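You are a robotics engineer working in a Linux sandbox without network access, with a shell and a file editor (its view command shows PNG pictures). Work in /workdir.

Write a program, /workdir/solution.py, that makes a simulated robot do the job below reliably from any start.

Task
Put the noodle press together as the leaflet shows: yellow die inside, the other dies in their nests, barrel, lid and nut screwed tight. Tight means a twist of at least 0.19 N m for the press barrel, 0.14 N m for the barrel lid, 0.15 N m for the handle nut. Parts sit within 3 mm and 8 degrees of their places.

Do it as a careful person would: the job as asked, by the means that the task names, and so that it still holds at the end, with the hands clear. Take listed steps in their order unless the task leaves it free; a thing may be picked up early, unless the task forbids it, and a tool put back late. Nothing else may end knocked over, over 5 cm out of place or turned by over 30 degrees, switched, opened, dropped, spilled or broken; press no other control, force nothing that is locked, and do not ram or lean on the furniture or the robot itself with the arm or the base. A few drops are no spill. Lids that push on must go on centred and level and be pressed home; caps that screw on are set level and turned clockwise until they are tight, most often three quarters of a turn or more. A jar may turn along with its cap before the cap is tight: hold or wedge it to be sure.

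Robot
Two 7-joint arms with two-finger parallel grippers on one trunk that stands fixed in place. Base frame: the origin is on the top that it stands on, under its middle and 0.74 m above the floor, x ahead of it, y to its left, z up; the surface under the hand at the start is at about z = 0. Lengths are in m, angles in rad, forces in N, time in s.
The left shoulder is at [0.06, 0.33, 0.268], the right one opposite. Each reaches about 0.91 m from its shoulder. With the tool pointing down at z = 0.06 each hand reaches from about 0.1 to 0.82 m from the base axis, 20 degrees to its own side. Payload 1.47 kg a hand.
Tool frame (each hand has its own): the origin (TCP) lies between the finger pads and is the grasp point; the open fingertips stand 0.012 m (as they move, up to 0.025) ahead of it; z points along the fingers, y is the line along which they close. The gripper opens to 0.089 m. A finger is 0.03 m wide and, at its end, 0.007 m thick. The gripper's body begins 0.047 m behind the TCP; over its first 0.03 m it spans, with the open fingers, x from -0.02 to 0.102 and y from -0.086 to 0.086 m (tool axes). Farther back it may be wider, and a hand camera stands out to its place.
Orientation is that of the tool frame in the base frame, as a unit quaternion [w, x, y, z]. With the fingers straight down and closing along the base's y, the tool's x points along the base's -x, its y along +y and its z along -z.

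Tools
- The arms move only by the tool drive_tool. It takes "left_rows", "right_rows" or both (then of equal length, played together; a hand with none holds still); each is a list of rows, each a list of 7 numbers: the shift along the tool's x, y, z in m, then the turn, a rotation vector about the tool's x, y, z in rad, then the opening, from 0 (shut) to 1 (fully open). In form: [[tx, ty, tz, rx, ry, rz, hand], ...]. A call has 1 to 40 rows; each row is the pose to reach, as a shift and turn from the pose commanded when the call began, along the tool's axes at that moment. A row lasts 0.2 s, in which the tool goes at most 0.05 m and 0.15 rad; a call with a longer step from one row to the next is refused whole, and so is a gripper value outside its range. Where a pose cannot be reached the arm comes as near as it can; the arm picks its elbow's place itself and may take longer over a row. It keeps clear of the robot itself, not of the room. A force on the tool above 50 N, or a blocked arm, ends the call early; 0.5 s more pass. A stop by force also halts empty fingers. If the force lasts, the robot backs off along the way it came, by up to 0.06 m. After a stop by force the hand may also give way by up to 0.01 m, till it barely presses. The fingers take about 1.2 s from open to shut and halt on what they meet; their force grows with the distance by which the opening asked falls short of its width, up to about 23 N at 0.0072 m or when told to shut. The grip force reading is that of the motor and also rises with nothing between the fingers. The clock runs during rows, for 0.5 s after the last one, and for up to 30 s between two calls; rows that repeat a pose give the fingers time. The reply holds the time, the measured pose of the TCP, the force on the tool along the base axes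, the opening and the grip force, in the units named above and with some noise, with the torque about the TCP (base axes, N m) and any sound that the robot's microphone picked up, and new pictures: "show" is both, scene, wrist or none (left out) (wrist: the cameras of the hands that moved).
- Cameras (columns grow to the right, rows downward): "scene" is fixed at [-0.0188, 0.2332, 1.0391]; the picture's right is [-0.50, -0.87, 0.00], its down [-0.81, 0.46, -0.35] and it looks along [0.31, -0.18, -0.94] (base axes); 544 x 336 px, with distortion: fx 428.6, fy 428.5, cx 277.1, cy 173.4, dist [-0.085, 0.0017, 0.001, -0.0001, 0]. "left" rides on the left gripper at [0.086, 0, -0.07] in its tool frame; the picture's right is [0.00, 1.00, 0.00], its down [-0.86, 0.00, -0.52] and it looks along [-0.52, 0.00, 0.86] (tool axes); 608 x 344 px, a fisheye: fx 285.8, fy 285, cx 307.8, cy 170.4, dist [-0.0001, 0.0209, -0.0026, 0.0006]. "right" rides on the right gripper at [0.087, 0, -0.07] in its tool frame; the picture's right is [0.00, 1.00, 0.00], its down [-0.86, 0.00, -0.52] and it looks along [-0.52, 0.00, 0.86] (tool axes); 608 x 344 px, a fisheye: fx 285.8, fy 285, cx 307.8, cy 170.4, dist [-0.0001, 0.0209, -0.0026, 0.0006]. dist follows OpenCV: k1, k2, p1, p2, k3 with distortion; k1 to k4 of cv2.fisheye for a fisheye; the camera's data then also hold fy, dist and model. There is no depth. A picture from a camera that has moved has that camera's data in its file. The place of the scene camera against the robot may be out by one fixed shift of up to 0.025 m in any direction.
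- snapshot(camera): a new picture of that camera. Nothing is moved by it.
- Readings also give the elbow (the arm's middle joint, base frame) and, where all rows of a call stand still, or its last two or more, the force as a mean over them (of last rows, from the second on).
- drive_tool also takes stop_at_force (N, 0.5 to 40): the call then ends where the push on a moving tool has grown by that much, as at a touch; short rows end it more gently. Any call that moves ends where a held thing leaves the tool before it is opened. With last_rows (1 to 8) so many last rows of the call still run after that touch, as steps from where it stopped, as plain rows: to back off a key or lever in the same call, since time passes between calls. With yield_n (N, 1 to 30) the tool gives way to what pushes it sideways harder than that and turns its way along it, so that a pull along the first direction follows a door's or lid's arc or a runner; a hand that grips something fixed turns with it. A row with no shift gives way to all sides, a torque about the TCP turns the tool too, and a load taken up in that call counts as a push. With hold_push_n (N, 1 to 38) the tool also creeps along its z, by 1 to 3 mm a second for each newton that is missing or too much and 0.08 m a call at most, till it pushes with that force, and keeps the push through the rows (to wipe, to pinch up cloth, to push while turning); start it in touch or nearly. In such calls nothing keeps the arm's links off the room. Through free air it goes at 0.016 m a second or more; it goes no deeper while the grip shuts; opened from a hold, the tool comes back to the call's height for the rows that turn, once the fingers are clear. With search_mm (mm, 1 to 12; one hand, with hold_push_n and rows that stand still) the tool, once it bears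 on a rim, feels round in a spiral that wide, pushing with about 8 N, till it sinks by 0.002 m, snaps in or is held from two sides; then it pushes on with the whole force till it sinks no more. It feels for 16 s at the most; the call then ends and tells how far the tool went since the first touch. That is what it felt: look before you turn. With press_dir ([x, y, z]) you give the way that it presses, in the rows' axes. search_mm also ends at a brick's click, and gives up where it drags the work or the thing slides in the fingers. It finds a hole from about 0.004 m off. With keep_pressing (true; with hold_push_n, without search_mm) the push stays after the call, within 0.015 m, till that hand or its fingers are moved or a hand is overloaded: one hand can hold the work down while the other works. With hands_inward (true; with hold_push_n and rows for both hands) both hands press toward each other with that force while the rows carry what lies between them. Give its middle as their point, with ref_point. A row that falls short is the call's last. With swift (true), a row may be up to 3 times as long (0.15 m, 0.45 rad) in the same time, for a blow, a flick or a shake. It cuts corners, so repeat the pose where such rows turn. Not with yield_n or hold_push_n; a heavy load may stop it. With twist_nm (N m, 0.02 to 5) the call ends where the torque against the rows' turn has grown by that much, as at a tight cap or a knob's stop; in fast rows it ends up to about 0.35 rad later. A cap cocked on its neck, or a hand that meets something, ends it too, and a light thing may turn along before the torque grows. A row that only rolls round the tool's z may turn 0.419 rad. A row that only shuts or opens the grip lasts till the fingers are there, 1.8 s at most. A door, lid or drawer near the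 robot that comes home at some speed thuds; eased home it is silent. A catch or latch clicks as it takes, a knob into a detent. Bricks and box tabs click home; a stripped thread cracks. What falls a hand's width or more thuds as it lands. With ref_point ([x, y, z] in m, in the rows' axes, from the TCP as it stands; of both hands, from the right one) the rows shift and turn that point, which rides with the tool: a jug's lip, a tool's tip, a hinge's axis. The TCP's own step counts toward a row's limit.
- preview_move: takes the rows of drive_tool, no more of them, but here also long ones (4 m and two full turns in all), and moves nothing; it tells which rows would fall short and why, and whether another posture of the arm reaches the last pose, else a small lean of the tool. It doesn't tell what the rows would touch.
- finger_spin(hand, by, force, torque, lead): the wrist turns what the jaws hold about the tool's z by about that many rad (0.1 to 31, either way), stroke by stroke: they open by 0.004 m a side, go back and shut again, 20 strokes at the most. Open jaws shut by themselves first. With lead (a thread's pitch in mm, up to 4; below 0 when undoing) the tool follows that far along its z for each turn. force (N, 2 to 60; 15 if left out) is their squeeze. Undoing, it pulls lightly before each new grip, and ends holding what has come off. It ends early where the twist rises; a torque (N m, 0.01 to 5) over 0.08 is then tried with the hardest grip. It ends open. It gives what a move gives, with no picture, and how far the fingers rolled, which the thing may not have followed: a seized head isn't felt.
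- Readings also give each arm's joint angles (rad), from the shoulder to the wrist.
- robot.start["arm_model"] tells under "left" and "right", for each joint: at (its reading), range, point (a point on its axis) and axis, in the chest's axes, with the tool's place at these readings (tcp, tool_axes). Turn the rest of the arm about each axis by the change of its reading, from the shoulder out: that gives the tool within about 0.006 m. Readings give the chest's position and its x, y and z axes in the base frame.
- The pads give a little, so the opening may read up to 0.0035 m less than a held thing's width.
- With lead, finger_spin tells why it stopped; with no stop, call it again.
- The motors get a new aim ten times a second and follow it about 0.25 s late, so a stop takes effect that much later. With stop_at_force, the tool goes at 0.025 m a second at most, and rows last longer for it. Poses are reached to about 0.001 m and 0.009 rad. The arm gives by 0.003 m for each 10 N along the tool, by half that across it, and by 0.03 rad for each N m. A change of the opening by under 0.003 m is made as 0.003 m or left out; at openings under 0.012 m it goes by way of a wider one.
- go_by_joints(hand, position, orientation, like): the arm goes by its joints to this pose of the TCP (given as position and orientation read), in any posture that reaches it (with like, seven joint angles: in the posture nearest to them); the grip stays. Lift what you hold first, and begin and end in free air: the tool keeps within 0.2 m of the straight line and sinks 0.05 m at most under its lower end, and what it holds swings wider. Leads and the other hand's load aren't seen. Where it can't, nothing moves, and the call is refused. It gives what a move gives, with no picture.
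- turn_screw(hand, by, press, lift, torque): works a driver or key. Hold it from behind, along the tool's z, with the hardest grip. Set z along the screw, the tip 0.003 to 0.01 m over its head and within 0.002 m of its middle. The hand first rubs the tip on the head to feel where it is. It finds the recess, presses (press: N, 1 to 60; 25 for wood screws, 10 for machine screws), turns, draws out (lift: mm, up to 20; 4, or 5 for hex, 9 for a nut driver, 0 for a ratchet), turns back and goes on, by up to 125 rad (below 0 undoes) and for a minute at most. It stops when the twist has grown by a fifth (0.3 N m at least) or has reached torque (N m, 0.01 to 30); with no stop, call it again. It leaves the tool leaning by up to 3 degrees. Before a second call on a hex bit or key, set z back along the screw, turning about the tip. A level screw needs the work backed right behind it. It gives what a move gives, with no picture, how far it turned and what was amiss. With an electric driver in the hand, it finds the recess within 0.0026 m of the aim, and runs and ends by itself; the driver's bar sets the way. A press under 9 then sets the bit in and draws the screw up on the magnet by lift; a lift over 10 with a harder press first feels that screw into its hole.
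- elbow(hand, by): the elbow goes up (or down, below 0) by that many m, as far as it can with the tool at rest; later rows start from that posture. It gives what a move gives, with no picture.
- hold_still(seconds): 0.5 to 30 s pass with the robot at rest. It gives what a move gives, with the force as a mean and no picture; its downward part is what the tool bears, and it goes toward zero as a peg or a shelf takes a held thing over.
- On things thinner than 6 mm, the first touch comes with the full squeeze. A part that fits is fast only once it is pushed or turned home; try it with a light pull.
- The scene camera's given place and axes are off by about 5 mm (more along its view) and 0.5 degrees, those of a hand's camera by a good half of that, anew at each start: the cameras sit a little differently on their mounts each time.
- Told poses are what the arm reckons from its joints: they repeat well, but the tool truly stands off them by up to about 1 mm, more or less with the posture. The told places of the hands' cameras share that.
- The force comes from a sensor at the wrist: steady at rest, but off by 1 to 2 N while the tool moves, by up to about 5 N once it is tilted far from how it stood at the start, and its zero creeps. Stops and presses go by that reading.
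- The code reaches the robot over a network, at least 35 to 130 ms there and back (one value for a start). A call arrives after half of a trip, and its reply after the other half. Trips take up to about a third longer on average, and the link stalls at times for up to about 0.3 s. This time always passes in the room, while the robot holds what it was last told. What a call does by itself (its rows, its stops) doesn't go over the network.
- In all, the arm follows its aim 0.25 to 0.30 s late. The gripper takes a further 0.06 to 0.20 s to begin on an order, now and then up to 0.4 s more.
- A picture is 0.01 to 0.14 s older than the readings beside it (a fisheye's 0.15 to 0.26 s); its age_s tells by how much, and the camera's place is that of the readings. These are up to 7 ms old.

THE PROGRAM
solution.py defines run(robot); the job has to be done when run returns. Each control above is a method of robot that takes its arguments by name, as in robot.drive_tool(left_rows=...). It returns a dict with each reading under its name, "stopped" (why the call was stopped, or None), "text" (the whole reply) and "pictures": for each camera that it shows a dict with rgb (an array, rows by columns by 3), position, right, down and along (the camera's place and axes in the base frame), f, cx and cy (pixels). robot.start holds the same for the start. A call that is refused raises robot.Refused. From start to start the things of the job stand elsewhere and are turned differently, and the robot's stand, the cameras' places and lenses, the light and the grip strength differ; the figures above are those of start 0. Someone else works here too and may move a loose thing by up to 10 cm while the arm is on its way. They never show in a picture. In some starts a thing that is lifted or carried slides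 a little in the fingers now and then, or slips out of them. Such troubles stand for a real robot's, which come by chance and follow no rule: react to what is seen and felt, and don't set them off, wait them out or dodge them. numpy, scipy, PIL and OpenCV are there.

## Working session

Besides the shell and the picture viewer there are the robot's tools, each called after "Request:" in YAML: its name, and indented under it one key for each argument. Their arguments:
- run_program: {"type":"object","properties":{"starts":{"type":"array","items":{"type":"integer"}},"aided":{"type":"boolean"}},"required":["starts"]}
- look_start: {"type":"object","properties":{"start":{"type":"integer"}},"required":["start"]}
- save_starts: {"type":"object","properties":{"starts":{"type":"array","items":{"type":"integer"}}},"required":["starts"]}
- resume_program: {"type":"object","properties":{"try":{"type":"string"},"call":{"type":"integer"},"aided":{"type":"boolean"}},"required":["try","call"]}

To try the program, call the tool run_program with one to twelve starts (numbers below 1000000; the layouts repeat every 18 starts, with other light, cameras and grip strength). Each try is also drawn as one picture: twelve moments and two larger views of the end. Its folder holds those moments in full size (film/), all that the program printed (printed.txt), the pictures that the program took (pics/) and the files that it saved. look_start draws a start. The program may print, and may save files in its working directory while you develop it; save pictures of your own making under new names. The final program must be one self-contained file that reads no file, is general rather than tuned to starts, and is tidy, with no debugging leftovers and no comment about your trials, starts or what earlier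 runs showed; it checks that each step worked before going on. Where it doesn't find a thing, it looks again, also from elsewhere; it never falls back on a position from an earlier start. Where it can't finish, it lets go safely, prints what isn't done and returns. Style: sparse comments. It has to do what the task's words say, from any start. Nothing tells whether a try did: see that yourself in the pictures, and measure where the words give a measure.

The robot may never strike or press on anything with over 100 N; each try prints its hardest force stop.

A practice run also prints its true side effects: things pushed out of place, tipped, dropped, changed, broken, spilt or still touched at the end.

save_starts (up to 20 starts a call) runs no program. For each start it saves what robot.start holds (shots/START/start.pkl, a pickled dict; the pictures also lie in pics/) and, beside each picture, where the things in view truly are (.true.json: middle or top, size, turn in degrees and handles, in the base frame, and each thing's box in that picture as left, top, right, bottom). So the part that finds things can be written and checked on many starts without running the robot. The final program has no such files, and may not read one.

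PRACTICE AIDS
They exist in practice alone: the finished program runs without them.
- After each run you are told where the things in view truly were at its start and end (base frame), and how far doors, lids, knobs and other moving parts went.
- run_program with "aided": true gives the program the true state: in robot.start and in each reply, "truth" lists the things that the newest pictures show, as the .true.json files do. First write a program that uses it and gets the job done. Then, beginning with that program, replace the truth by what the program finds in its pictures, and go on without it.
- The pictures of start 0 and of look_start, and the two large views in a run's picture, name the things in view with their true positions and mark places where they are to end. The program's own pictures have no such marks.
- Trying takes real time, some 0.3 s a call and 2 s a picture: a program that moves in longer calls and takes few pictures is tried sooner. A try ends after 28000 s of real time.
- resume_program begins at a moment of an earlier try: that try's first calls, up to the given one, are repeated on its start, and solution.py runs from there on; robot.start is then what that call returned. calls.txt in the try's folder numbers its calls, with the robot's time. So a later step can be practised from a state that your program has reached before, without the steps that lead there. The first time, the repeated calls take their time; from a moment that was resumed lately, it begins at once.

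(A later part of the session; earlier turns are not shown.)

```bash
cd /workdir && cat src/e_scene.py
```

```text
# ---------------------------------------------------------------- knowing where things are

WHOLE_TABLE = (0.33, 0), (0.6, 0.9)
FAINT_SIGHT, PLAIN_SIGHT, CLEAR_SIGHT = 0.18, 0.3, 0.36


class Scene(Rig):
    """A rig that looks for the things and keeps track of them."""

    def __init__(self, robot):
        super().__init__(robot)
        self.press, self.press_lost = ["stand"], False
        self.handled, self.tried, self.spread = set(), [], None

    def find(self, names, views, region=WHOLE_TABLE, neighbours=()):
        """Note where these views show the named things, lying as they were laid out; gives those not seen.
        Their neighbours may have moved too, but not far."""
        sought = [*names, *neighbours]
        taken = self.solids(sought + ["rest"] * ("gasket" in sought)) + self.walls
        found = {name: T for name, T in Plan(views, *region).find(sought, taken).items()
                 if name in names or norm(middle_of(name, T) - middle_of(name, self.things[name])) < 0.13}
        self.things.update(found)
        if "gasket" in found:
            x, y = found["gasket"][:2, 3]
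            guesses, close = [pose(x, y, 0, yaw) for yaw in turns(32)[:16]], best_views(views, np.array([x, y, 0.01]))
            rest = best_fit(SHAPES["rest"], guesses, close, ON_TABLE, self.solids(["rest"]))[0]
            self.things.update(rest=rest, gasket=aligned(found["gasket"], rest, 0))
        return [name for name in names if name not in found]

    def views_from(self, stations, hands=HANDS):
        """A picture from each station that an arm can reach; a station lists tool poses, any of which will do."""
        best = {}
        for hand in hands:
            for spot in self.spots(hand, np.concatenate(stations), np.zeros(3), self.load(hand)):
                station = spot.index // len(stations[0])
                best[station] = min(spot, best.get(station, spot), key=lambda s: s.cost)
        views = []
        for hand in hands:
            for station in sorted(k for k in best if best[k].hand == hand):
                try:
                    self.go(best[station])
                    views.append(self.look(hand))
                except Trouble as trouble:
                    print("a viewpoint was left out:", trouble)
        return views

    def views_round(self, point, heights, hands=HANDS):
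        """Pictures of one place, from as many sides as there are heights."""
        return self.views_from([[downward((*point[:2], z), side + turn) for turn in (0, -0.4, 0.4)]
                                for side, z in zip(turns(len(heights)), heights)], hands)

    def views_of_table(self, rows):
        """Pictures from rows (distance before the leaflet, places along the table, heading, lean)."""
        return self.views_from([[self.things["leaflet"] @ downward((along, -before - shift, 0.33), heading, lean)
                                 for shift in (0, -0.05, 0.05)]
                                for before, places, heading, lean in rows for along in places])

    def note_wall(self, views):
        """The leaflet stands with its back to the wall."""
        self.walls = []
        if self.find(["leaflet"], views):
            return False
        self.walls = placed(BEHIND_LEAFLET, self.things["leaflet"])
        self.choose_parks()
        return True

    def find_wall(self):
        """Until the wall is known, the hands only rise, draw in and turn on the spot."""
        views = [self.view(hand) for hand in HANDS]
        for turn in (0, 0.7, -1.4):
            for hand in HANDS:
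                self.jaws(hand, 0)
                tool = self.aim[hand]
                inward = self.arms[hand].base - tool[:2, 3]
                shift = np.r_[inward * max(1 - 0.36 / norm(inward), 0), max(0.36 - tool[2, 3], 0)]
                self.line(hand, shifted(tool, shift) @ pose(yaw=turn))
                views.append(self.look(hand))
            if self.note_wall(views):
                return views
        raise Trouble("the leaflet is not to be seen")

    def calibrate(self):
        """Correct each camera's mount from pictures of the stand; gives those pictures."""
        views = []
        for hand in HANDS[::-1]:
            own = self.views_round(self.things["stand"][:3, 3], (0.18, 0.25, 0.18, 0.25), [hand])
            if len(own) > 1:
                fit(SHAPES["stand"], self.things["stand"], own, (0.01, 0.01, 0.0005, 0.002, 0.002, 0.05),
                    reaches=(8, 5, 3, 2, 1.5), mount=self.mounts[hand])
            views += own
        if views:
            self.things["stand"] = fit(SHAPES["stand"], self.things["stand"], views, ON_TABLE)[0]
        return views

    def sweeps(self):
        """Pictures of the whole table, then of its borders."""
        places = np.array([-0.42, -0.14, 0.14, 0.42])
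        yield self.views_of_table([(0.3, places, 0, 0.35), (0.3, places[::-1], PI, 0.35),
                                   (0.3, (-0.2, 0.2), -PI / 2, 0.2)])
        yield self.views_of_table([(0.15, 1.4 * places, PI / 2, 0.3), (0.5, 1.4 * places[::-1], -PI / 2, 0.4),
                                   (0.7, places, 0, 0.4)])

    def survey(self, names):
        views = self.find_wall()
        for more in self.sweeps():
            views += more
            if "stand" not in self.things and not self.find(["stand"], views):
                views += self.calibrate()
                self.things["leaflet"] = fit(SHAPES["leaflet"], self.things["leaflet"], views, ON_TABLE)[0]
            if "stand" in self.things and not self.find([name for name in names if name not in self.things], views):
                break
        if "stand" not in self.things:
            raise Trouble("the stand is not to be seen")
        for name in names:
            if name not in self.things:
                self.find_fallen(name, views, WHOLE_TABLE)
        self.spread = Delaunay([T[:2, 3] for T in self.things.values()] + [arm.base for arm in self.arms.values()])

    def find_moved(self, name, views, region):
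        """Whether the views show a thing as it was laid out."""
        centre, half = region
        near = {thing for thing, T in self.things.items() if (np.abs(T[:2, 3] - centre) + 0.1 < half).all()}
        neighbours = near - {name, "leaflet", "rest", *self.press, *self.handled}
        return not self.find([name], views, region, sorted(neighbours))

    def find_fallen(self, name, views, region):
        """Whether the views show a part in any attitude; the likeliest places get a close look."""
        bearers, bounds = self.solids([name, "leaflet"]), placed(SHAPES["leaflet"], self.things["leaflet"]) + self.walls
        top = max(heights_of(built, self.things[built]).max() for built in self.press)
        best, visited = (FAINT_SIGHT, None), []
        for hint, T in Plan(views, *region).fallen(name, bearers, bounds, {0, 0.015, 0.07, round(top, 3)}):
            place = middle_of(name, T)
            if best[0] > min(CLEAR_SIGHT, 2.5 * hint) or len(visited) > 3:
                break
            if any(norm(place - seen) < 0.015 for seen in visited):
                continue
            visited.append(place)
            close = self.views_round(place, (max(heights_of(name, T).max() + 0.11, TRAVEL_HEIGHT),) * 4)
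            if len(close) > 1:
                score, T = free_fit(name, T, close, bearers + bounds)
                score *= 0.8 ** sum(norm(place - tried) < 0.02 for tried in self.tried)
                if score > best[0]:
                    best = score, patterned(name, T if right_way_up(name, T, close) else T @ flip(name), close)
        T = best[1]
        if T is not None:
            level = heights_of(name, T).min() < 0.004 and abs(wrap(tilt_of(T), PI / 2)) < 0.1
            self.things[name] = settled(name, T, middle_of(name, T)) if level else T
        return T is not None

    def find_again(self, name, finders, views=()):
        """Look for a thing in these views of where it was, and then everywhere."""
        if views and any(finder(name, views, (self.things[name][:2, 3], (0.3, 0.3))) for finder in finders):
            return
        views = list(views)
        for more in self.sweeps():
            views += more
            if any(finder(name, views, WHOLE_TABLE) for finder in finders):
                return
        raise Trouble(f"the {name} is not to be seen")

    def find_press(self):
        """Find the stand anew, and with it what has been built on it."""
        before, self.press_lost = self.things["stand"], False
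        views = self.views_round(before[:3, 3], (0.33,) * 4)
        built = {name: self.things.pop(name) for name in self.press[1:]}
        try:
            self.find_again("stand", [self.find_moved], views)
        finally:
            self.things.update({name: self.things["stand"] @ inverse(before) @ T for name, T in built.items()})

    def free_places(self, name, near, radius):
        """Points on the table with room for a thing, the nearest first."""
        points = np.dstack(np.meshgrid(np.arange(0.16, 0.6, 0.03), np.arange(-0.6, 0.6, 0.03), 0.005)).reshape(-1, 3)
        room = distance(self.solids([name]) + self.walls, points) - radius
        reach = np.min([norm(points[:, :2] - arm.base) for arm in self.arms.values()], 0)
        cost = norm(points - near) + 0.4 * np.exp(-room / 0.04) + 2 * np.maximum(0.33 - reach, 0)
        usable = (room > 0.02) & (reach > 0.22) & (self.spread.find_simplex(points[:, :2]) >= 0)
        places = []
        for point in points[usable][np.argsort(cost[usable])]:
            if all(norm(point[:2] - place) > 0.08 for place in places):
                places.append(point[:2])
        return places
```

```bash
cd /workdir && cat src/c_vision.py; cat tmp/env.py; cat tmp/g8.py
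```

```text
# ---------------------------------------------------------------- seeing

FAR = 5.0
WOOD = np.float32([1.21, 1, 0.71])
TO_TONE = np.float32([[1 / 3, 1, 0], [1 / 3, -1, 1], [1 / 3, 0, -1]])


def sample(image, uv):
    flat = np.asarray(uv, np.float32).reshape(-1, 2)
    grid = np.resize(flat, (len(flat) // 1024 + 1, 1024, 2))
    values = cv2.remap(image, grid, None, cv2.INTER_LINEAR, borderMode=cv2.BORDER_CONSTANT)
    return values.reshape(grid.size // 2, -1)[:len(flat)].reshape(uv.shape[:-1] + image.shape[2:])


def edge_field(image, floor):
    """Direction of the colour edges as a doubled angle, of length near 1 where they stand above `floor`."""
    gx, gy = (cv2.Sobel(image, cv2.CV_32F, k, 1 - k, scale=1 / 8) for k in (1, 0))
    xx, yy, xy = (cv2.GaussianBlur((a * b).sum(2), (0, 0), 0.8) for a, b in ((gx, gx), (gy, gy), (gx, gy)))
    return np.dstack([xx - yy, 2 * xy]) / (xx + yy + np.float32(floor) ** 2)[..., None]


def balanced(image, mask):
    """The picture, divided by the colour that the table has in it."""
    pixels = image[mask][::7] + 1
    tint = WOOD * np.median(pixels)
    for _ in range(2):
        like = norm((np.log(pixels / tint) @ TO_TONE)[:, 1:]) < 0.13
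        if like.sum() > 500:
            tint = np.median(pixels[like], 0)
    return image / tint


class View:
    """A picture of a hand's fisheye camera. `mount` corrects the camera's told pose; its views share it."""

    def __init__(self, picture, mount, tool, width, robot_balls):
        self.mount, self.told = mount, pose(*picture["position"])
        self.told[:3, :3] = np.array([picture["right"], picture["down"], picture["along"]]).T
        self.focal, self.centre = np.array([picture["f"], picture["fy"]]), np.array([picture["cx"], picture["cy"]])
        self.bend = np.r_[picture["dist"][::-1], 1]
        image = cv2.GaussianBlur(np.asarray(picture["rgb"], np.float32), (0, 0), 0.6)
        self.range = self.unhidden(image.shape[:2], tool, width, robot_balls)
        self.image = balanced(image, self.range == FAR)
        grain = norm(np.diff(self.image, axis=0))[self.range[1:] == FAR]
        self.floor = max(2.2 * np.median(grain), 0.02)

    @property
    def frame(self):
        return self.told @ self.mount

    @property
    def eye(self):
        return self.frame[:3, 3]

    def project(self, points):
        local = (points - self.eye) @ self.frame[:3, :3]
        side = np.hypot(local[..., 0], local[..., 1]) + 1e-12
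        angle = np.minimum(np.arctan2(side, local[..., 2]), 1.7)
        return local[..., :2] * (angle * np.polyval(self.bend, angle ** 2) / side)[..., None] * self.focal + self.centre

    def unhidden(self, size, tool, width, robot_balls):
        """How far each pixel sees before the lens's rim or the robot is in the way."""
        free = np.full(size, FAR, np.float32)
        for ball in robot_balls[np.argsort(-norm(robot_balls[:, :3] - self.eye))]:
            ray = ball[:3] - self.eye
            if ray @ self.frame[:3, 2] > 0.3 * norm(ray) > 0.4 * ball[3]:
                rim = ball[:3] + ball[3] * ring(16) @ np.linalg.svd(ray[None])[2][1:]
                cv2.fillPoly(free, [self.project(rim).astype(np.int32)], float(norm(ray)))
        margin = 0.001 if self.mount[:3, 3].any() else 0.004
        link = box(12, (500 * width - 4, 500 * width + 55), (-62, 1000 * reach_of_tips(width) - 55))
        for solid in placed(finger_shape(width) + [link, link.moved(pose(yaw=PI))], tool):
            corners = Solid(solid.frame, solid.half + margin).corners()
            cv2.fillConvexPoly(free, cv2.convexHull(self.project(corners).astype(np.int32)), 0)
        free[:3] = free[-3:] = free[:, :3] = free[:, -3:] = 0
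        return free * cv2.circle(np.zeros(size, np.uint8), self.centre.astype(int), int(1.06 * self.focal[0]), 1, -1)

    def sees(self, points):
        return sample(self.range, np.round(self.project(points))) > norm(points - self.eye)


def hidden(solids, points, eye, skin=3e-4):
    """Whether a solid lies between each point and the eye."""
    covered = np.zeros(len(points), bool)
    for solid in solids:
        start = (points - solid.frame[:3, 3]) @ solid.frame[:3, :3]
        ray = (eye - points) @ solid.frame[:3, :3] + 1e-12

        def circle(radius):
            square = (ray[:, :2] ** 2).sum(1)
            middle = -(start[:, :2] * ray[:, :2]).sum(1) / square
            half = np.sqrt(np.maximum(middle ** 2 - ((start[:, :2] ** 2).sum(1) - radius ** 2) / square, 0))
            return middle - half, middle + half

        bounds = np.sort([(sign * (solid.half - skin) - start) / ray for sign in (-1, 1)], 0)
        if solid.radius:
            bounds[:, :, 0] = bounds[:, :, 1] = circle(solid.radius - skin)
        enter, leave = np.maximum(bounds[0].max(1), 0), np.minimum(bounds[1].min(1), 1)
        if solid.bore:
            inner = circle(solid.bore + skin)
            leave = np.where((inner[0] <= enter) & (leave <= inner[1]), -1, leave)
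        covered |= enter < leave
    return covered


def outline(solids, eye, angle):
    """Points and directions along the edges and silhouettes that the eye can see, about `angle` apart."""
    points, directions = [], []
    for solid in solids:
        half, lines, arcs = solid.half, [], []
        spacing = angle * norm(solid.frame[:3, 3] - eye)
        if solid.radius:
            local = carry(inverse(solid.frame), eye[None])[0]
            graze = np.arccos(min(solid.radius / (norm(local[:2]) + 1e-9), 1))
            facing = np.arctan2(local[1], local[0])
            for side in facing + np.array([-graze, graze] if graze else []):
                lines.append((solid.radius * np.array([np.cos(side), np.sin(side), 0]), 2))
            for radius, z in itertools.product({solid.radius, solid.bore} - {0}, (-half[2], half[2])):
                a = facing + turns(int(2 * PI * radius / spacing) + 4)
                cos, sin, zero = np.cos(a), np.sin(a), np.zeros(len(a))
                arcs.append((np.c_[radius * cos, radius * sin, zero + z], np.c_[-sin, cos, zero]))
        else:
            lines = [(np.roll((0, a, b), k) * half, k) for k in range(3) for a in (-1, 1) for b in (-1, 1)]
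        for middle, k in lines:
            count = round(2 * half[k] / spacing)
            along = ((np.arange(count) + 0.5) / max(count, 1) * 2 - 1) * half[k]
            arcs.append((middle + np.outer(along, np.eye(3)[k]), np.tile(np.eye(3)[k], (count, 1))))
        points += [carry(solid.frame, p) for p, _ in arcs]
        directions += [d @ solid.frame[:3, :3].T for _, d in arcs]
    points, directions = np.vstack(points), np.vstack(directions)
    seen = ~hidden(solids, points, eye)
    return points[seen], directions[seen]


def trace(view, solids, blockers, pixels=3.0):
    """The visible outline: its points, and their places and normals in the picture."""
    points, directions = outline(solids, view.eye, pixels / view.focal[0])
    seen = view.sees(points) & ~hidden(blockers, points, view.eye)
    points, directions = points[seen], directions[seen]
    uv = view.project(points)
    tangent = view.project(points + 1e-4 * directions) - uv
    return points, uv, tangent[:, ::-1] * (1, -1) / (norm(tangent)[:, None] + 1e-12)


def levers(view, shape, T, blockers, axes):
    """Places and normals of the outline, and how far it moves along them with a step of the shape or of the camera."""
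    points, uv, normals = trace(view, placed(shape, T), blockers)
    pull = np.stack([((view.project(points + 1e-5 * axis) - uv) * normals).sum(1) for axis in np.eye(3)], 1) / 1e-5
    by_shape = np.c_[pull @ axes, np.cross(points - T[:3, 3], pull) @ axes]
    by_camera = np.c_[-pull @ view.frame[:3, :3], np.cross(view.eye - points, pull) @ view.frame[:3, :3]]
    return uv, normals, np.c_[by_shape, by_camera]


def stepped(T, step, axes):
    return shifted(from_vector(np.r_[0, 0, 0, axes @ step[3:6]]) @ shifted(T, -T[:3, 3]), T[:3, 3] + axes @ step[:3])


def edges_along(view, uv, normals, reach):
    """At every half pixel along each normal: the offset, the slope of the colour, and up to 1 where an edge lies."""
    offsets = np.arange(-2 * reach - 3, 2 * reach + 4) / 2
    along, across = normals[:, ::-1] * (1, -1), offsets[:, None] * normals[:, None]
    profile = sum(sample(view.image, (uv + k * along)[:, None] + across) for k in (-1, 0, 1)) / 3
    slope = norm(profile[:, 2:] - profile[:, :-2])
    before, here, after = slope[:, :-2], slope[:, 1:-1], slope[:, 2:]
    fine = np.clip(0.25 * (after - before) / np.maximum(2 * here - before - after, 1e-9), -0.25, 0.25)
    peak = (here >= before) & (here > after)
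    return offsets[2:-2] + fine, here, peak * here ** 2 / (here ** 2 + (2 * view.floor) ** 2)


def fit(shape, T, views, leeway, blockers=(), axes=np.eye(3), reaches=(3, 2, 1.5), mount=None):
    """Move a shape onto the edges near it in the views; gives its pose and the share of its outline that shows.
    `leeway` is the likely error of its shift and turn along `axes`. The views' `mount`, if given, is corrected too."""
    prior = (np.r_[leeway, (0,) * 6 if mount is None else (0.003,) * 3 + (0.006,) * 3] + 1e-9) ** -2
    total, support = np.zeros(12), 0.0
    for reach in reaches:
        rows = []
        for view in views:
            uv, normals, J = levers(view, shape, T, blockers, axes)
            offsets, slope, edges = edges_along(view, uv, normals, reach)
            best = np.arange(len(uv)), (edges * slope ** 0.25 * np.exp(-(offsets / reach) ** 2)).argmax(1)
            rows.append((J, offsets[best], edges[best]))
        J, offset, weight = map(np.concatenate, zip(*rows))
        if len(J) < 10:
            return T, 0.0
        step = np.zeros(12)
        for scale in np.linspace(0.7, 0.3, 5) * reach:
            trust = weight / (1 + ((offset - J @ step) / scale) ** 2) ** 2 / 4
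            step = np.linalg.solve((J.T * trust) @ J + np.diag(prior), J.T @ (trust * offset) - prior * total)
        support = np.mean(weight * np.exp(-0.5 * (offset - J @ step) ** 2 / 0.8 ** 2))
        total += step
        T = stepped(T, step, axes)
        if mount is not None:
            mount[:] = mount @ from_vector(step[6:])
    return T, support


SCATTER = np.random.default_rng(0).normal(size=(3000, 6)) * np.linspace(0.2, 1.4, 3000)[:, None]


def hunt(shape, T, views, leeway, blockers, axes, count):
    """The `count` poses, among many within the leeway, that put most of the outline onto edges."""
    steps, hits, moves = SCATTER * leeway, [], []
    for view in views:
        uv, normals, J = levers(view, shape, T, blockers, axes)
        if len(uv):
            edges = cv2.GaussianBlur(np.float32(edges_along(view, uv, normals, 30)[2]), (0, 1), 2)
            moves.append(np.float32(J[:, :6] @ steps.T))
            hits.append(np.take_along_axis(edges, np.clip(2 * moves[-1] + 61.5, 0, 122).astype(int), 1))
    if not hits:
        return [T]
    merit, moves, poses = np.vstack(hits).mean(0), np.vstack(moves)[::5], []
    for _ in range(count):
        best = merit.argmax()
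        poses.append(stepped(T, steps[best], axes))
        merit[np.mean((moves - moves[:, best, None]) ** 2, 0) < 4] = 0
    return poses


def best_fit(shape, guesses, views, leeway, blockers=(), axes=np.eye(3)):
    """Like fit, from the best poses round the guesses. Few edges tell the turn about z, so it has a hunt of its own."""
    starts = [start for T in guesses for start in hunt(shape, T, views, leeway, blockers, axes, 1 + 3 // len(guesses))]
    fits = [fit(shape, T, views, leeway, blockers, axes, (3, 2)) for T in starts]
    T = max(fits, key=lambda result: result[1])[0]
    T = hunt(shape, T, views, np.r_[np.zeros(5), leeway[5]], blockers, axes, 1)[0]
    return fit(shape, T, views, leeway, blockers, axes, (2, 1.5))
import pickle,time,json,glob,sys
sys.path.insert(0,'/workdir')
import os
for f in sorted(glob.glob('/workdir/src/[a-y]_*.py')): exec(compile(open(f).read(),f,'exec'))
Part.middle=lambda p,T: middle_of(p.name,T)
np.set_printoptions(precision=3,suppress=True,linewidth=150)
NAMES={'press stand':'stand','thin noodle die':'yellow die','flat noodle die':'green die','thick noodle die':'orange die','wide noodle die':'blue die','die holder':'holder','barrel gasket':'gasket','press plunger':'plunger','buffer ring':'buffer ring','press handle':'handle','press barrel':'barrel','barrel lid':'lid','handle nut':'nut','leaflet':'leaflet','wooden rest':'rest'}
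def true_pose(t):
    n=NAMES[t['name']]; a=np.radians(t['yaw']); x,y,z=t['centre']
    if n=='barrel' and t['foot_top_z'][1]-t['foot_top_z'][0]<0.07: return pose(x,y,z,a,PI/2)@pose(z=-0.04)
    return pose(x,y,t['foot_top_z'][0],a)
class Fake:
    Refused=RuntimeError
    def __init__(s,k): s.start=pickle.load(open(f'/workdir/shots/{k}/start.pkl','rb'))
class Kin:
    """kinematic stand-in for the robot"""
    Refused=RuntimeError
    def __init__(s,k):
        s.start=pickle.load(open(f'/workdir/shots/{k}/start.pkl','rb')); s.s=dict(s.start); s.s['pictures']={}; s.n=0
        s.arms={h:Arm(s.start['arm_model'][h],np.array([0,0,0.268])) for h in HANDS}
    def put(s,h,q):
        T=s.arms[h].forward(np.array([q]))[0][0]; s.s=dict(s.s); s.n+=1
        s.s['text']=''; s.s[h+'_joint angles']=list(q); s.s[h+'_position']=T[:3,3].tolist(); s.s[h+'_orientation']=np.roll(Rotation.from_matrix(T[:3,:3]).as_quat(),1).tolist(); return s.s
    def go_by_joints(s,hand,position,orientation,like): return s.put(hand,like)
    def drive_tool(s,left_rows=None,right_rows=None,**kw):
        h='left' if left_rows else 'right'; a=s.arms[h]; q=np.array([s.s[h+'_joint angles']]); T=a.forward(q)[0][0]
        for r in left_rows or right_rows: q,_=a.follow((T@from_vector(np.array(r[:6])))[None],q)
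        s.s[h+'_grip_width']=r[6]*MAX_WIDTH; return s.put(h,q[0])
def records(run):
    f=open(glob.glob(f'/workdir/runs/{run}/views.pkl')[0],'rb'); start=pickle.load(f); out=[]
    try:
        while 1: out.append(pickle.load(f))
    except EOFError: pass
    return start,out
def sheet(ims,cols,out='/workdir/tmp/a.png'):
    H=max(i.shape[0] for i in ims);W=max(i.shape[1] for i in ims)
    ims=[cv2.copyMakeBorder(np.ascontiguousarray(i),0,H-i.shape[0],0,W-i.shape[1],0) for i in ims]
    while len(ims)%cols: ims.append(np.zeros_like(ims[0]))
    cv2.imwrite(out,np.vstack([np.hstack(ims[j:j+cols]) for j in range(0,len(ims),cols)])[...,::-1])
class Rec:
    def __init__(s,st): s.start=st
def load(run,tags=None):
    st,R=records(run); r=Scene(Rec(st)); V=[]
    for x in R:
        if tags and x['tag'] not in tags: continue
        r.state=x['state']
        for h,p in x['state']['pictures'].items():
            if h not in HANDS: continue
            v=r.view(h)
            v.hand,v.tag,v.rgb,v.tool,v.truth,v.n,v.width=h,x['tag'],p['rgb'],r.tool(h),{n:true_pose(t) for n,t in x['truth'].items()},x['n'],r.width(h); V.append(v)
    return r,V
def draw(v,solids,k=2,crop=True,blockers=(),gamma=0.8,pad=25,mask=False):
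    im=(255*np.clip(v.rgb/np.percentile(v.rgb,99),0,1)**gamma).astype(np.uint8)
    if mask: im[v.range<FAR]//=2; im[v.range<FAR,2]+=100
    im=cv2.resize(im,None,fx=k,fy=k,interpolation=cv2.INTER_CUBIC if k>1 else cv2.INTER_AREA); U=[]
    for s in solids:
        P,uv,n=trace(v,s,blockers); U.append(uv)
        for p in (uv+0.5)*k-0.5: cv2.circle(im,tuple(np.round(p*16).astype(int).tolist()),8 if k<3 else 14,(0,255,0),-1,cv2.LINE_AA,4)
    U=np.vstack(U) if U else []
    if crop and len(U):
        a=np.maximum((U.min(0)-pad)*k,0).astype(int); b=((U.max(0)+pad)*k).astype(int); im=im[a[1]:b[1],a[0]:b[0]]
    return im[::-1,::-1]

RUNS=['019_start3','020_start21','020_start18','020_start2','020_start10']+[f'022_start{k}' for k in(37,40,41,42,43,52,53)]

def metas(run):
    f=open(glob.glob(f'/workdir/runs/{run}/meta.pkl')[0],'rb'); out=[]
    try:
        while 1: out.append(pickle.load(f))
    except EOFError: pass
    return out
def loadm(run):
    """scene, views (with calibrated mounts), metas"""
    M=metas(run); st,R=records(run); r=Scene(Rec(st))
    if M:
        for h in HANDS: r.mounts[h][:]=M[0]['mounts'][h]
    V=[]
    for x in R:
        r.state=x['state']
        for h,p in x['state']['pictures'].items():
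            if h not in HANDS: continue
            v=r.view(h)
            v.hand,v.tag,v.rgb,v.tool,v.truth,v.n,v.width=h,x['tag'],p['rgb'],r.tool(h),{n:true_pose(t) for n,t in x['truth'].items()},x['n'],r.width(h); v.raw=x['truth']; V.append(v)
    return r,V,M
exec(open('/workdir/tmp/env.py').read())
r,V,M=loadm('046_start115'); S=[v for v in V if v.tag=='survey']
for h in HANDS: print(h,(to_vector(M[0]['mounts'][h])*1000).round(1))
T=M[0]['things']['stand']; ims=[]
for v in S:
    if norm((v.tool-T)[:2,3])<0.01:
        print(v.n,v.hand,v.tool[:3,3],round(np.degrees(yaw_of(v.tool))),round(fit(SHAPES['stand'],T,[v],ON_TABLE)[1],2),len(trace(v,placed(SHAPES['stand'],T),[])[0]))
        ims.append(draw(v,[placed(SHAPES['stand'],v.truth['stand'])],k=1,crop=False))
print([(v.n,v.hand[0]) for v in S]); sheet(ims,3)
```

View /workdir/tmp/a.png

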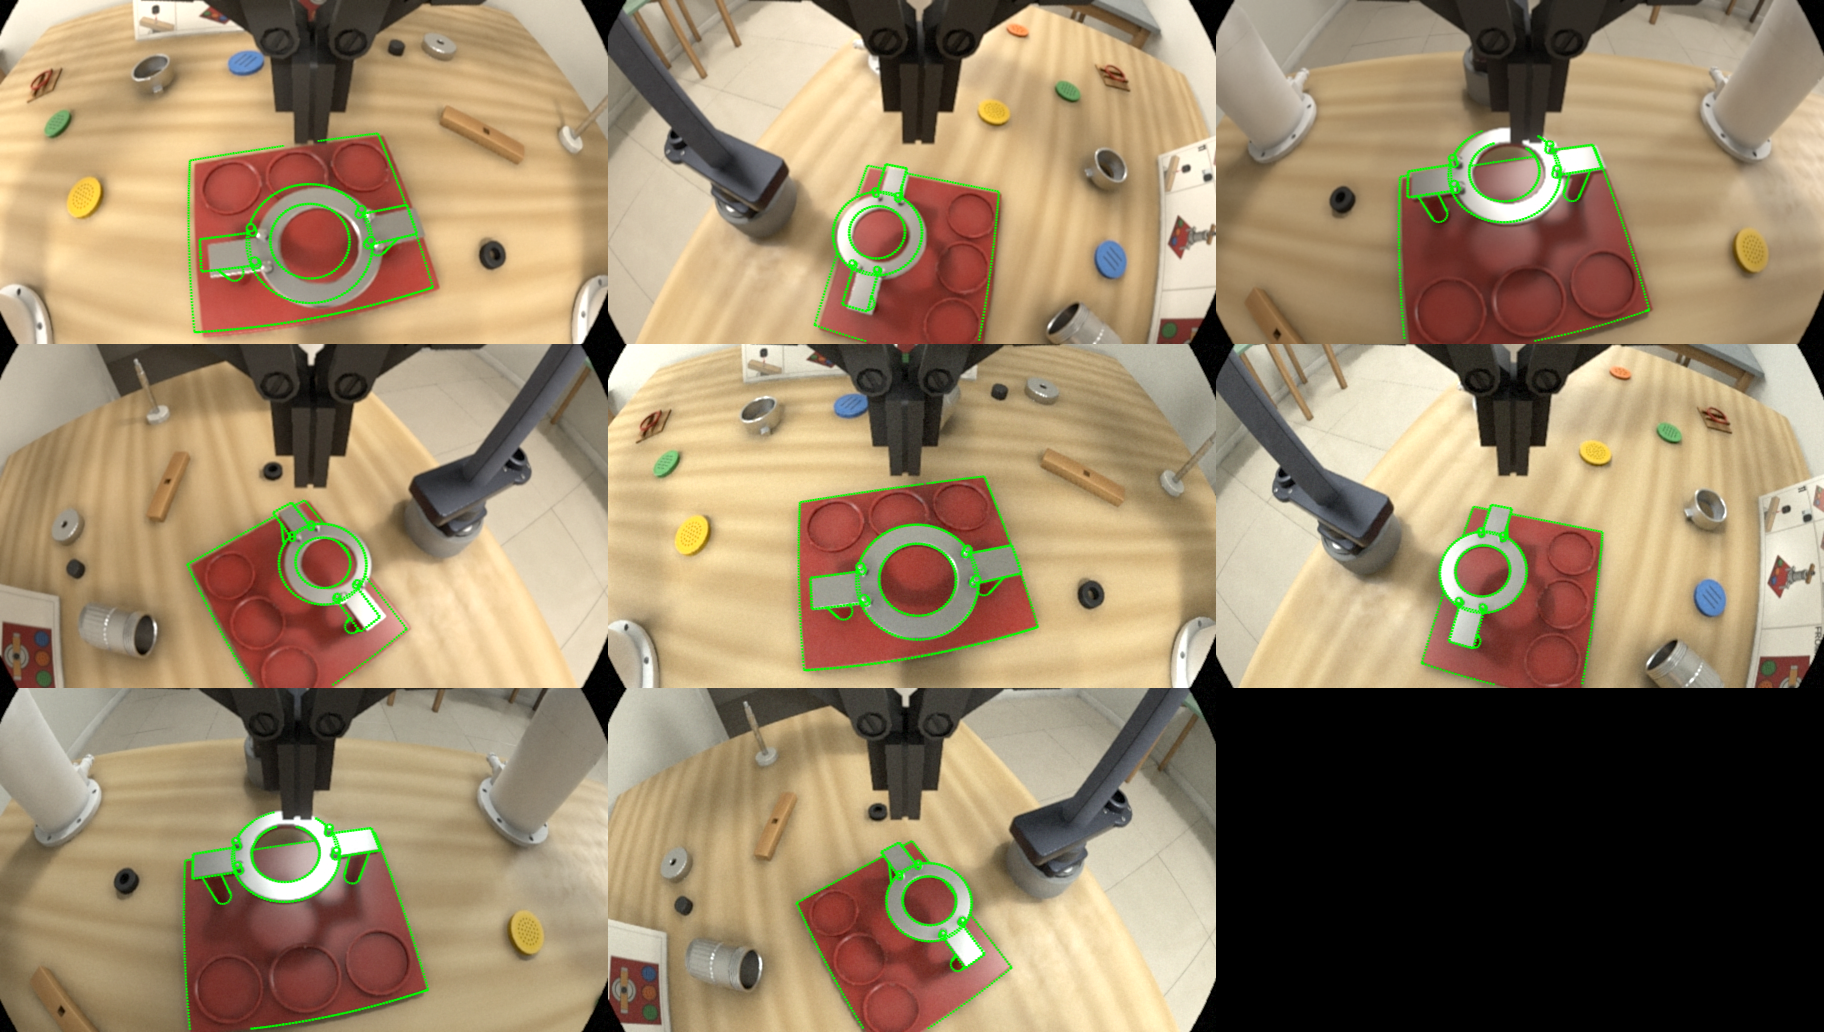

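```bash
cd /workdir && cat src/c_wfind.py
```

```text
# ---------------------------------------------------------------- finding things

CELL = 0.0025
ON_TABLE = (0.004, 0.004, 0, 0, 0, 0.1)
ANY_WAY = np.array([0.005, 0.005, 0.006, 0.2, 0.2, 0.15])

# The log of brightness, red / green and green / blue against the table's, each with its spread.
STEEL = (0, 0.7), (-0.13, 0.08), (-0.22, 0.11)
TONES = {
    "table": ((0, 0.6), (0, 0.07), (0, 0.1)),
    "leaflet": ((0.3, 0.5), (-0.12, 0.1), (-0.2, 0.1)),
    "stand": ((-0.6, 0.6), (0.62, 0.25), (-0.18, 0.15)),
    "green die": ((-0.3, 0.6), (-0.6, 0.25), (0.2, 0.25)),
    "orange die": ((-0.25, 0.6), (0.41, 0.13), (0.4, 0.25)),
    "blue die": ((-0.25, 0.6), (-0.53, 0.2), (-0.7, 0.2)),
    "yellow die": ((-0.15, 0.6), (0.05, 0.12), (0.85, 0.4)),
    "gasket": ((-0.8, 0.6), (0.6, 0.22), (0.03, 0.13)),
    "holder": STEEL, "barrel": STEEL, "plunger": STEEL, "lid": STEEL,
    "buffer ring": ((-1.2, 0.4), (-0.07, 0.1), (-0.14, 0.14)),
    "handle": ((-0.33, 0.4), (0.14, 0.07), (0.14, 0.1)),
    "nut": ((-0.9, 0.4), (-0.12, 0.1), (-0.2, 0.13)),
}


def likeness(image, name):
    middle, spread = np.float32(TONES[name]).T
    return np.exp((np.log((image + 0.1) / 1.1) @ TO_TONE - middle) ** 2 @ (-0.5 / spread ** 2))


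def tint(name, T, views, blockers):
    """The share of a thing's outline that has its colour beside it."""
    shares = [np.zeros(5)]
    for view in views:
        _, uv, normals = trace(view, placed(SHAPES[name], T), blockers)
        shares.append(likeness(sample(view.image, uv[:, None] + normals[:, None] * [[-1.5], [1.5]]), name).max(1))
    return np.concatenate(shares).mean()


def flip(name):
    """The turn that puts a thing upside down in its own place."""
    return pose(z=hull_of(SHAPES[name])[:, 2].max(), roll=PI)


def middle_of(name, T):
    return (T + T @ flip(name))[:3, 3] / 2


def heights_of(name, T):
    return carry(T, hull_of(SHAPES[name]))[:, 2]


def grounded(name, T, point=(0, 0)):
    """T, shifted to touch the table with the thing's middle over a point."""
    return shifted(T, np.r_[point[:2] - middle_of(name, T)[:2], -heights_of(name, T).min()])


def tipped(T, angle):
    """T, turned by so much towards upright."""
    axis = np.cross(T[:3, 2], (0, 0, 1))
    return from_vector(np.r_[0, 0, 0, axis / (norm(axis) + 1e-9) * angle]) @ T


def settled(name, T, point=(0, 0)):
    """Like grounded, with the thing tipped the short way to stand or lie level."""
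    return grounded(name, tipped(T, wrap(tilt_of(T), PI / 2)), point)


def lying(name, roll=PI / 2):
    return grounded(name, pose(roll=roll))


class Look:
    """How a thing that lies at `rest` shows from above. Its section at `height` repeats after a turn of `period`;
    `variants` are poses that only its whole outline tells apart. `usual` is the score of a plain sighting."""

    def __init__(self, name, height, usual=1.0, period=0.0, variants=(np.eye(4),), rest=np.eye(4), section=None):
        self.name, self.usual, self.height, self.variants, self.rest = name, usual, height, variants, rest
        self.shape = placed(SHAPES[name], rest)
        inside, outside = section or (self.shape, [])
        reach = norm(balls_of(inside + outside)[:, :2]).max() + 0.012 if period else 0.03
        self.yaws = -np.arange(0, period, 0.002 / reach + 0.025) if period else [0.0]
        count = 3 * int(max(reach, 0.03) / CELL) + 16
        steps = np.arange(-count, count + 1) * CELL / 3
        points = np.dstack(np.meshgrid(steps, steps, height - 0.004)).reshape(-1, 3)
        mask, around = (np.float32(hidden(solids, points, np.array([0, 0, 50.0]))).reshape(len(steps), -1)
                        for solids in (inside, outside))
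        if not outside:
            around = cv2.dilate(mask, cv2.getStructuringElement(cv2.MORPH_ELLIPSE, (25, 25))) - mask
        self.masks = np.dstack([mask, around])

    def templates(self, yaw):
        size = len(self.masks)
        turn = cv2.getRotationMatrix2D((size // 2,) * 2, -np.degrees(yaw), 1)
        turned = cv2.warpAffine(self.masks, turn, (size, size))
        inside, around = cv2.resize(turned, (size // 3,) * 2, interpolation=cv2.INTER_AREA).transpose(2, 0, 1)
        edges = edge_field(np.dstack([inside] * 3), 0.5)
        return inside / inside.sum() - around / around.sum(), edges / norm(edges).sum()

    def fit(self, T, views, blockers):
        return best_fit(self.shape, [T @ variant for variant in self.variants], views, ON_TABLE, blockers)


LEAFLET_FOOT = ([box(210, (-95, -65), (0, 1))],
                [box(210, (-110, -95), (0, 1))] + [box(x, (-100, -65), (0, 1)) for x in ((-300, -215), (215, 300))])
EITHER_WAY = pose(), pose(yaw=PI)
LOOKS = [
    Look("leaflet", 0, 0.4, PI, section=LEAFLET_FOOT),
    Look("stand", 0.01, 0.27, PI, EITHER_WAY),
    *(Look(name, 0.01, 0.4) for name in DIES),
    Look("gasket", 0.018, 0.25, rest=pose(z=0.014)),
    Look("plunger", 0.01, 0.42),
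    Look("buffer ring", 0.01, 0.42),
    Look("nut", 0.018, 0.55),
    Look("lid", 0.018, 0.45),
    Look("holder", 0.03, 0.28, variants=[pose(yaw=a) for a in turns(16)[:8]]),
    Look("barrel", 0.03, 0.3, PI, EITHER_WAY, lying("barrel")),
    Look("handle", 0.018, 0.35, PI),
]
FALLEN_LOOKS = [
    Look("gasket", 0.005),
    Look("barrel", 0.08, section=([disc(26, 0, 80, 22)], [])),
    Look("plunger", 0.014, period=2 * PI, rest=lying("plunger", np.radians(99))),
    *(Look(name, lying(name)[2, 3], period=PI, variants=EITHER_WAY, rest=lying(name))
      for name in (*DIES, "holder", "lid", "buffer ring", "handle", "nut")),
]


def sharpness(view, points):
    """How much of the picture a level patch at each point takes."""
    ray = view.eye - points
    return view.sees(points) * np.maximum(ray[..., 2], 0) / norm(ray) ** 3


def best_views(views, point, count=4):
    around = point + 0.02 * np.array([(1, 0, 0), (0, 1, 0), (-1, 0, 0), (0, -1, 0), (0, 0, 0)])
    merits = np.array([sharpness(view, around).mean() for view in views])
    return [views[k] for k in np.argsort(-merits)[:count] if merits[k] > 0.2 * merits.max()]


def printed(T, views):
    """Near 1 where the views agree on print in the plane of a leaflet at T."""
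    face = carry(T @ BOARD, np.dstack(np.meshgrid(np.arange(-0.2, 0.2, 0.004), np.arange(0.01, 0.29, 0.004), 0.0)))
    marks = []
    for view in views:
        grey = sample(view.image, view.project(face)).mean(2)
        mark = cv2.GaussianBlur(grey, (0, 0), 1.5) - cv2.GaussianBlur(grey, (0, 0), 5)
        marks.append(mark * cv2.erode(np.uint8(view.sees(face)), np.ones((9, 9))))
    return np.clip(np.mean(np.sum(marks, 0) ** 2 - np.sum(np.square(marks), 0)) / 0.03, 0, 1)


def face_grid(T, half):
    """Points half a millimetre apart, `half` to each side of T's origin."""
    steps = np.arange(-half, half + 1) * 0.0005
    return carry(T, np.dstack(np.meshgrid(steps, steps, 0.0)))


def darkness(view, grid):
    """How much darker than its surroundings each point is."""
    grey = np.log(sample(view.image, view.project(grid)).mean(2) + 0.05)
    return cv2.morphologyEx(grey, cv2.MORPH_BLACKHAT, np.ones((17, 17)))


def right_way_up(name, T, views):
    """Whether holes show in the face where T has them: the top of a die, the foot of the nut.
    A part with two like faces is taken to have its top up."""
    if name not in (*DIES, "nut"):
        return T[2, 2] > 0 or name not in ("gasket", "buffer ring", "handle")
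    votes, dark = 0, 0.5 if name == "nut" else 0.09
    for (face, holed), view in itertools.product(((T, name == "nut"), (T @ flip(name), name != "nut")), views):
        grid, ray = face_grid(face, int(1200 * SHAPES[name][0].radius)), face[:3, 3] - view.eye
        if ray @ face[:3, 2] > 0.3 * norm(ray) and view.sees(grid).all():
            votes += np.clip(np.percentile(darkness(view, grid), 92) / dark - 1, -0.5, 0.5) * (1 if holed else -1)
    return votes >= 0


def patterned(name, T, views):
    """T, turned so that the holes of a die lie where the views show them."""
    if name not in HOLES:
        return T
    turned = np.array([pose(yaw=yaw) for yaw in turns(180)])
    holes = HOLES[name] @ turned[:, :2, :2].transpose(0, 2, 1) + np.array([(0, 0), *ring(8)])[:, None, None]
    face = face_grid(T @ pose(z=0.009), 40)
    merit = sum(sample(darkness(view, face), 40 + 2 * holes).mean(-1).max(0) for view in views)
    return T @ turned[np.argmax(merit)]


def free_fit(name, T, views, blockers):
    """A score for a part that lies near T in any attitude, either way up, and its pose."""
    half, found = pose(z=flip(name)[2, 3] / 2), []
    for over in (pose(), pose(roll=PI))[:1 + (name in ("holder", "barrel", "lid"))]:
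        middle = T @ half @ over
        for scale in (1, 0.5):
            middle, support = best_fit(placed(SHAPES[name], inverse(half)), [middle], views, scale * ANY_WAY, blockers)
        seen = middle @ inverse(half)
        core = carry(seen, balls_of(SHAPES[name])[:, :3])
        apart = np.mean(np.minimum(distance(blockers, core), core[:, 2]) > -0.001)
        found.append((support * np.sqrt(tint(name, seen, views, blockers)) * apart ** 2, seen))
    return max(found, key=lambda result: result[0])


class Plan:
    """The views, laid onto level planes round a centre."""

    def __init__(self, views, centre, half):
        self.views, self.height, self.layer = views, None, None
        self.grid = np.dstack(np.meshgrid(*(np.arange(c - h, c + h, CELL) for c, h in zip(centre, half)), 0.0))

    def lay(self, height, names):
        """At this height: how well each place is seen, how like each named thing it is, and its edges."""
        points, total, edges, likenesses = self.grid + (0, 0, height), 0.1, 0, dict.fromkeys(names, 0)
        for view in self.views:
            merit = cv2.erode(np.float32(sharpness(view, points)), np.ones((3, 3)))
            image = sample(view.image, view.project(points))
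            total += merit
            edges += merit[..., None] * edge_field(image, view.floor * np.sqrt(merit + 1) * CELL * view.focal[0])
            for name in likenesses:
                likenesses[name] += merit * likeness(image, name)
        return 1 - 0.1 / total, {name: like / total for name, like in likenesses.items()}, edges / total[..., None]

    def proposals(self, look, layer, base=0.0):
        """Rows of merit, colour contrast, yaw, x, y and z, and the share of table round the place; the best first."""
        seen, likenesses, edges = layer
        best = np.full((3,) + seen.shape, -1.0, np.float32)
        for yaw in look.yaws:
            patch, rim = look.templates(yaw)
            pairs = (likenesses[look.name], patch), (edges[..., 0], rim[..., 0]), (edges[..., 1], rim[..., 1])
            colour, *lines = (cv2.filter2D(image, -1, mask, borderType=cv2.BORDER_CONSTANT) for image, mask in pairs)
            merit = colour + sum(lines)
            better = merit > best[0]
            best[0][better], best[1][better], best[2][better] = merit[better], colour[better], yaw
        window = (len(look.masks) // 3 + 12,) * 2
        table = cv2.blur(likenesses["table"], window) / (cv2.blur(seen, window) + 1e-6)
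        peaks = (best[0] == cv2.dilate(best[0], np.ones((13, 13)))) & (best[1] > 0.04)
        found = np.c_[best[:, peaks].T, self.grid[peaks] + (0, 0, base), table[peaks]]
        return found[np.argsort(-found[:, 0])]

    def find(self, names, taken):
        """The poses of those of the named things that plainly lie on the table as laid out; no two share a place."""
        places, best = [], {}
        looks = sorted((look for look in LOOKS if look.name in names), key=lambda look: look.height)
        for height, group in itertools.groupby(looks, lambda look: look.height):
            group = list(group)
            layer = self.lay(height, ["table"] + [look.name for look in group])
            for look in group:
                found = self.proposals(look, layer)
                free = distance(taken, found[:, 3:6] + (0, 0, 0.005)) > 0.008
                on_table = (found[:, 6] > 0.33) | (look.name == "leaflet")
                for _, colour, yaw, x, y, _, _ in found[free & on_table][:4]:
                    views = best_views(self.views, np.array([x, y, height]))
                    if not views:
                        continue
                    T, support = look.fit(pose(x, y, 0, yaw), views, taken)
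                    if look.name == "leaflet":
                        support *= printed(T, self.views)
                    places.append(T[:3, 3])
                    key = names.index(look.name), np.argmax(norm(places - T[:3, 3]) < 0.035)
                    sighting = support * np.sqrt(colour) / look.usual, patterned(look.name, T @ look.rest, views)
                    best[key] = max(sighting, best.get(key, sighting), key=lambda s: s[0])
        scores = np.zeros((len(names), len(places)))
        for key, (score, _) in best.items():
            scores[key] = score * (score > 0.55)
        return {names[i]: best[i, j][1] for i, j in zip(*linear_sum_assignment(-scores)) if scores[i, j]}

    def fallen(self, name, bearers, bounds, bases):
        """Scored poses of a part that may lie in any way, on the table or on `bearers` at the heights `bases`."""
        guesses, found, taken = [], [], bearers + bounds
        for look, base in itertools.product([look for look in LOOKS + FALLEN_LOOKS if look.name == name], bases):
            rows = self.proposals(look, self.lay(base + look.height, ["table", name]), base)
            borne = distance(bearers, rows[:, 3:6]) < 0.035 if base else True
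            clear = distance(taken, rows[:, 3:6] + (0, 0, look.height + 0.004)) > 0.002
            guesses += [(merit, pose(x, y, z, yaw), look) for merit, _, yaw, x, y, z, _ in rows[borne & clear][:2]]
        for _, T, look in sorted(guesses, key=lambda guess: -guess[0])[:8]:
            views = best_views(self.views, T[:3, 3] + (0, 0, look.height))
            if views:
                score, T = free_fit(name, look.fit(T, views, taken)[0] @ look.rest, views, taken)
                hull = carry(T, hull_of(SHAPES[name]))
                borne = np.minimum(distance(bearers, hull), hull[:, 2]).min() < 0.012
                if borne and distance(bounds, hull).min() > -0.004:
                    found.append((score, T))
        return sorted(found, key=lambda result: -result[0])
```

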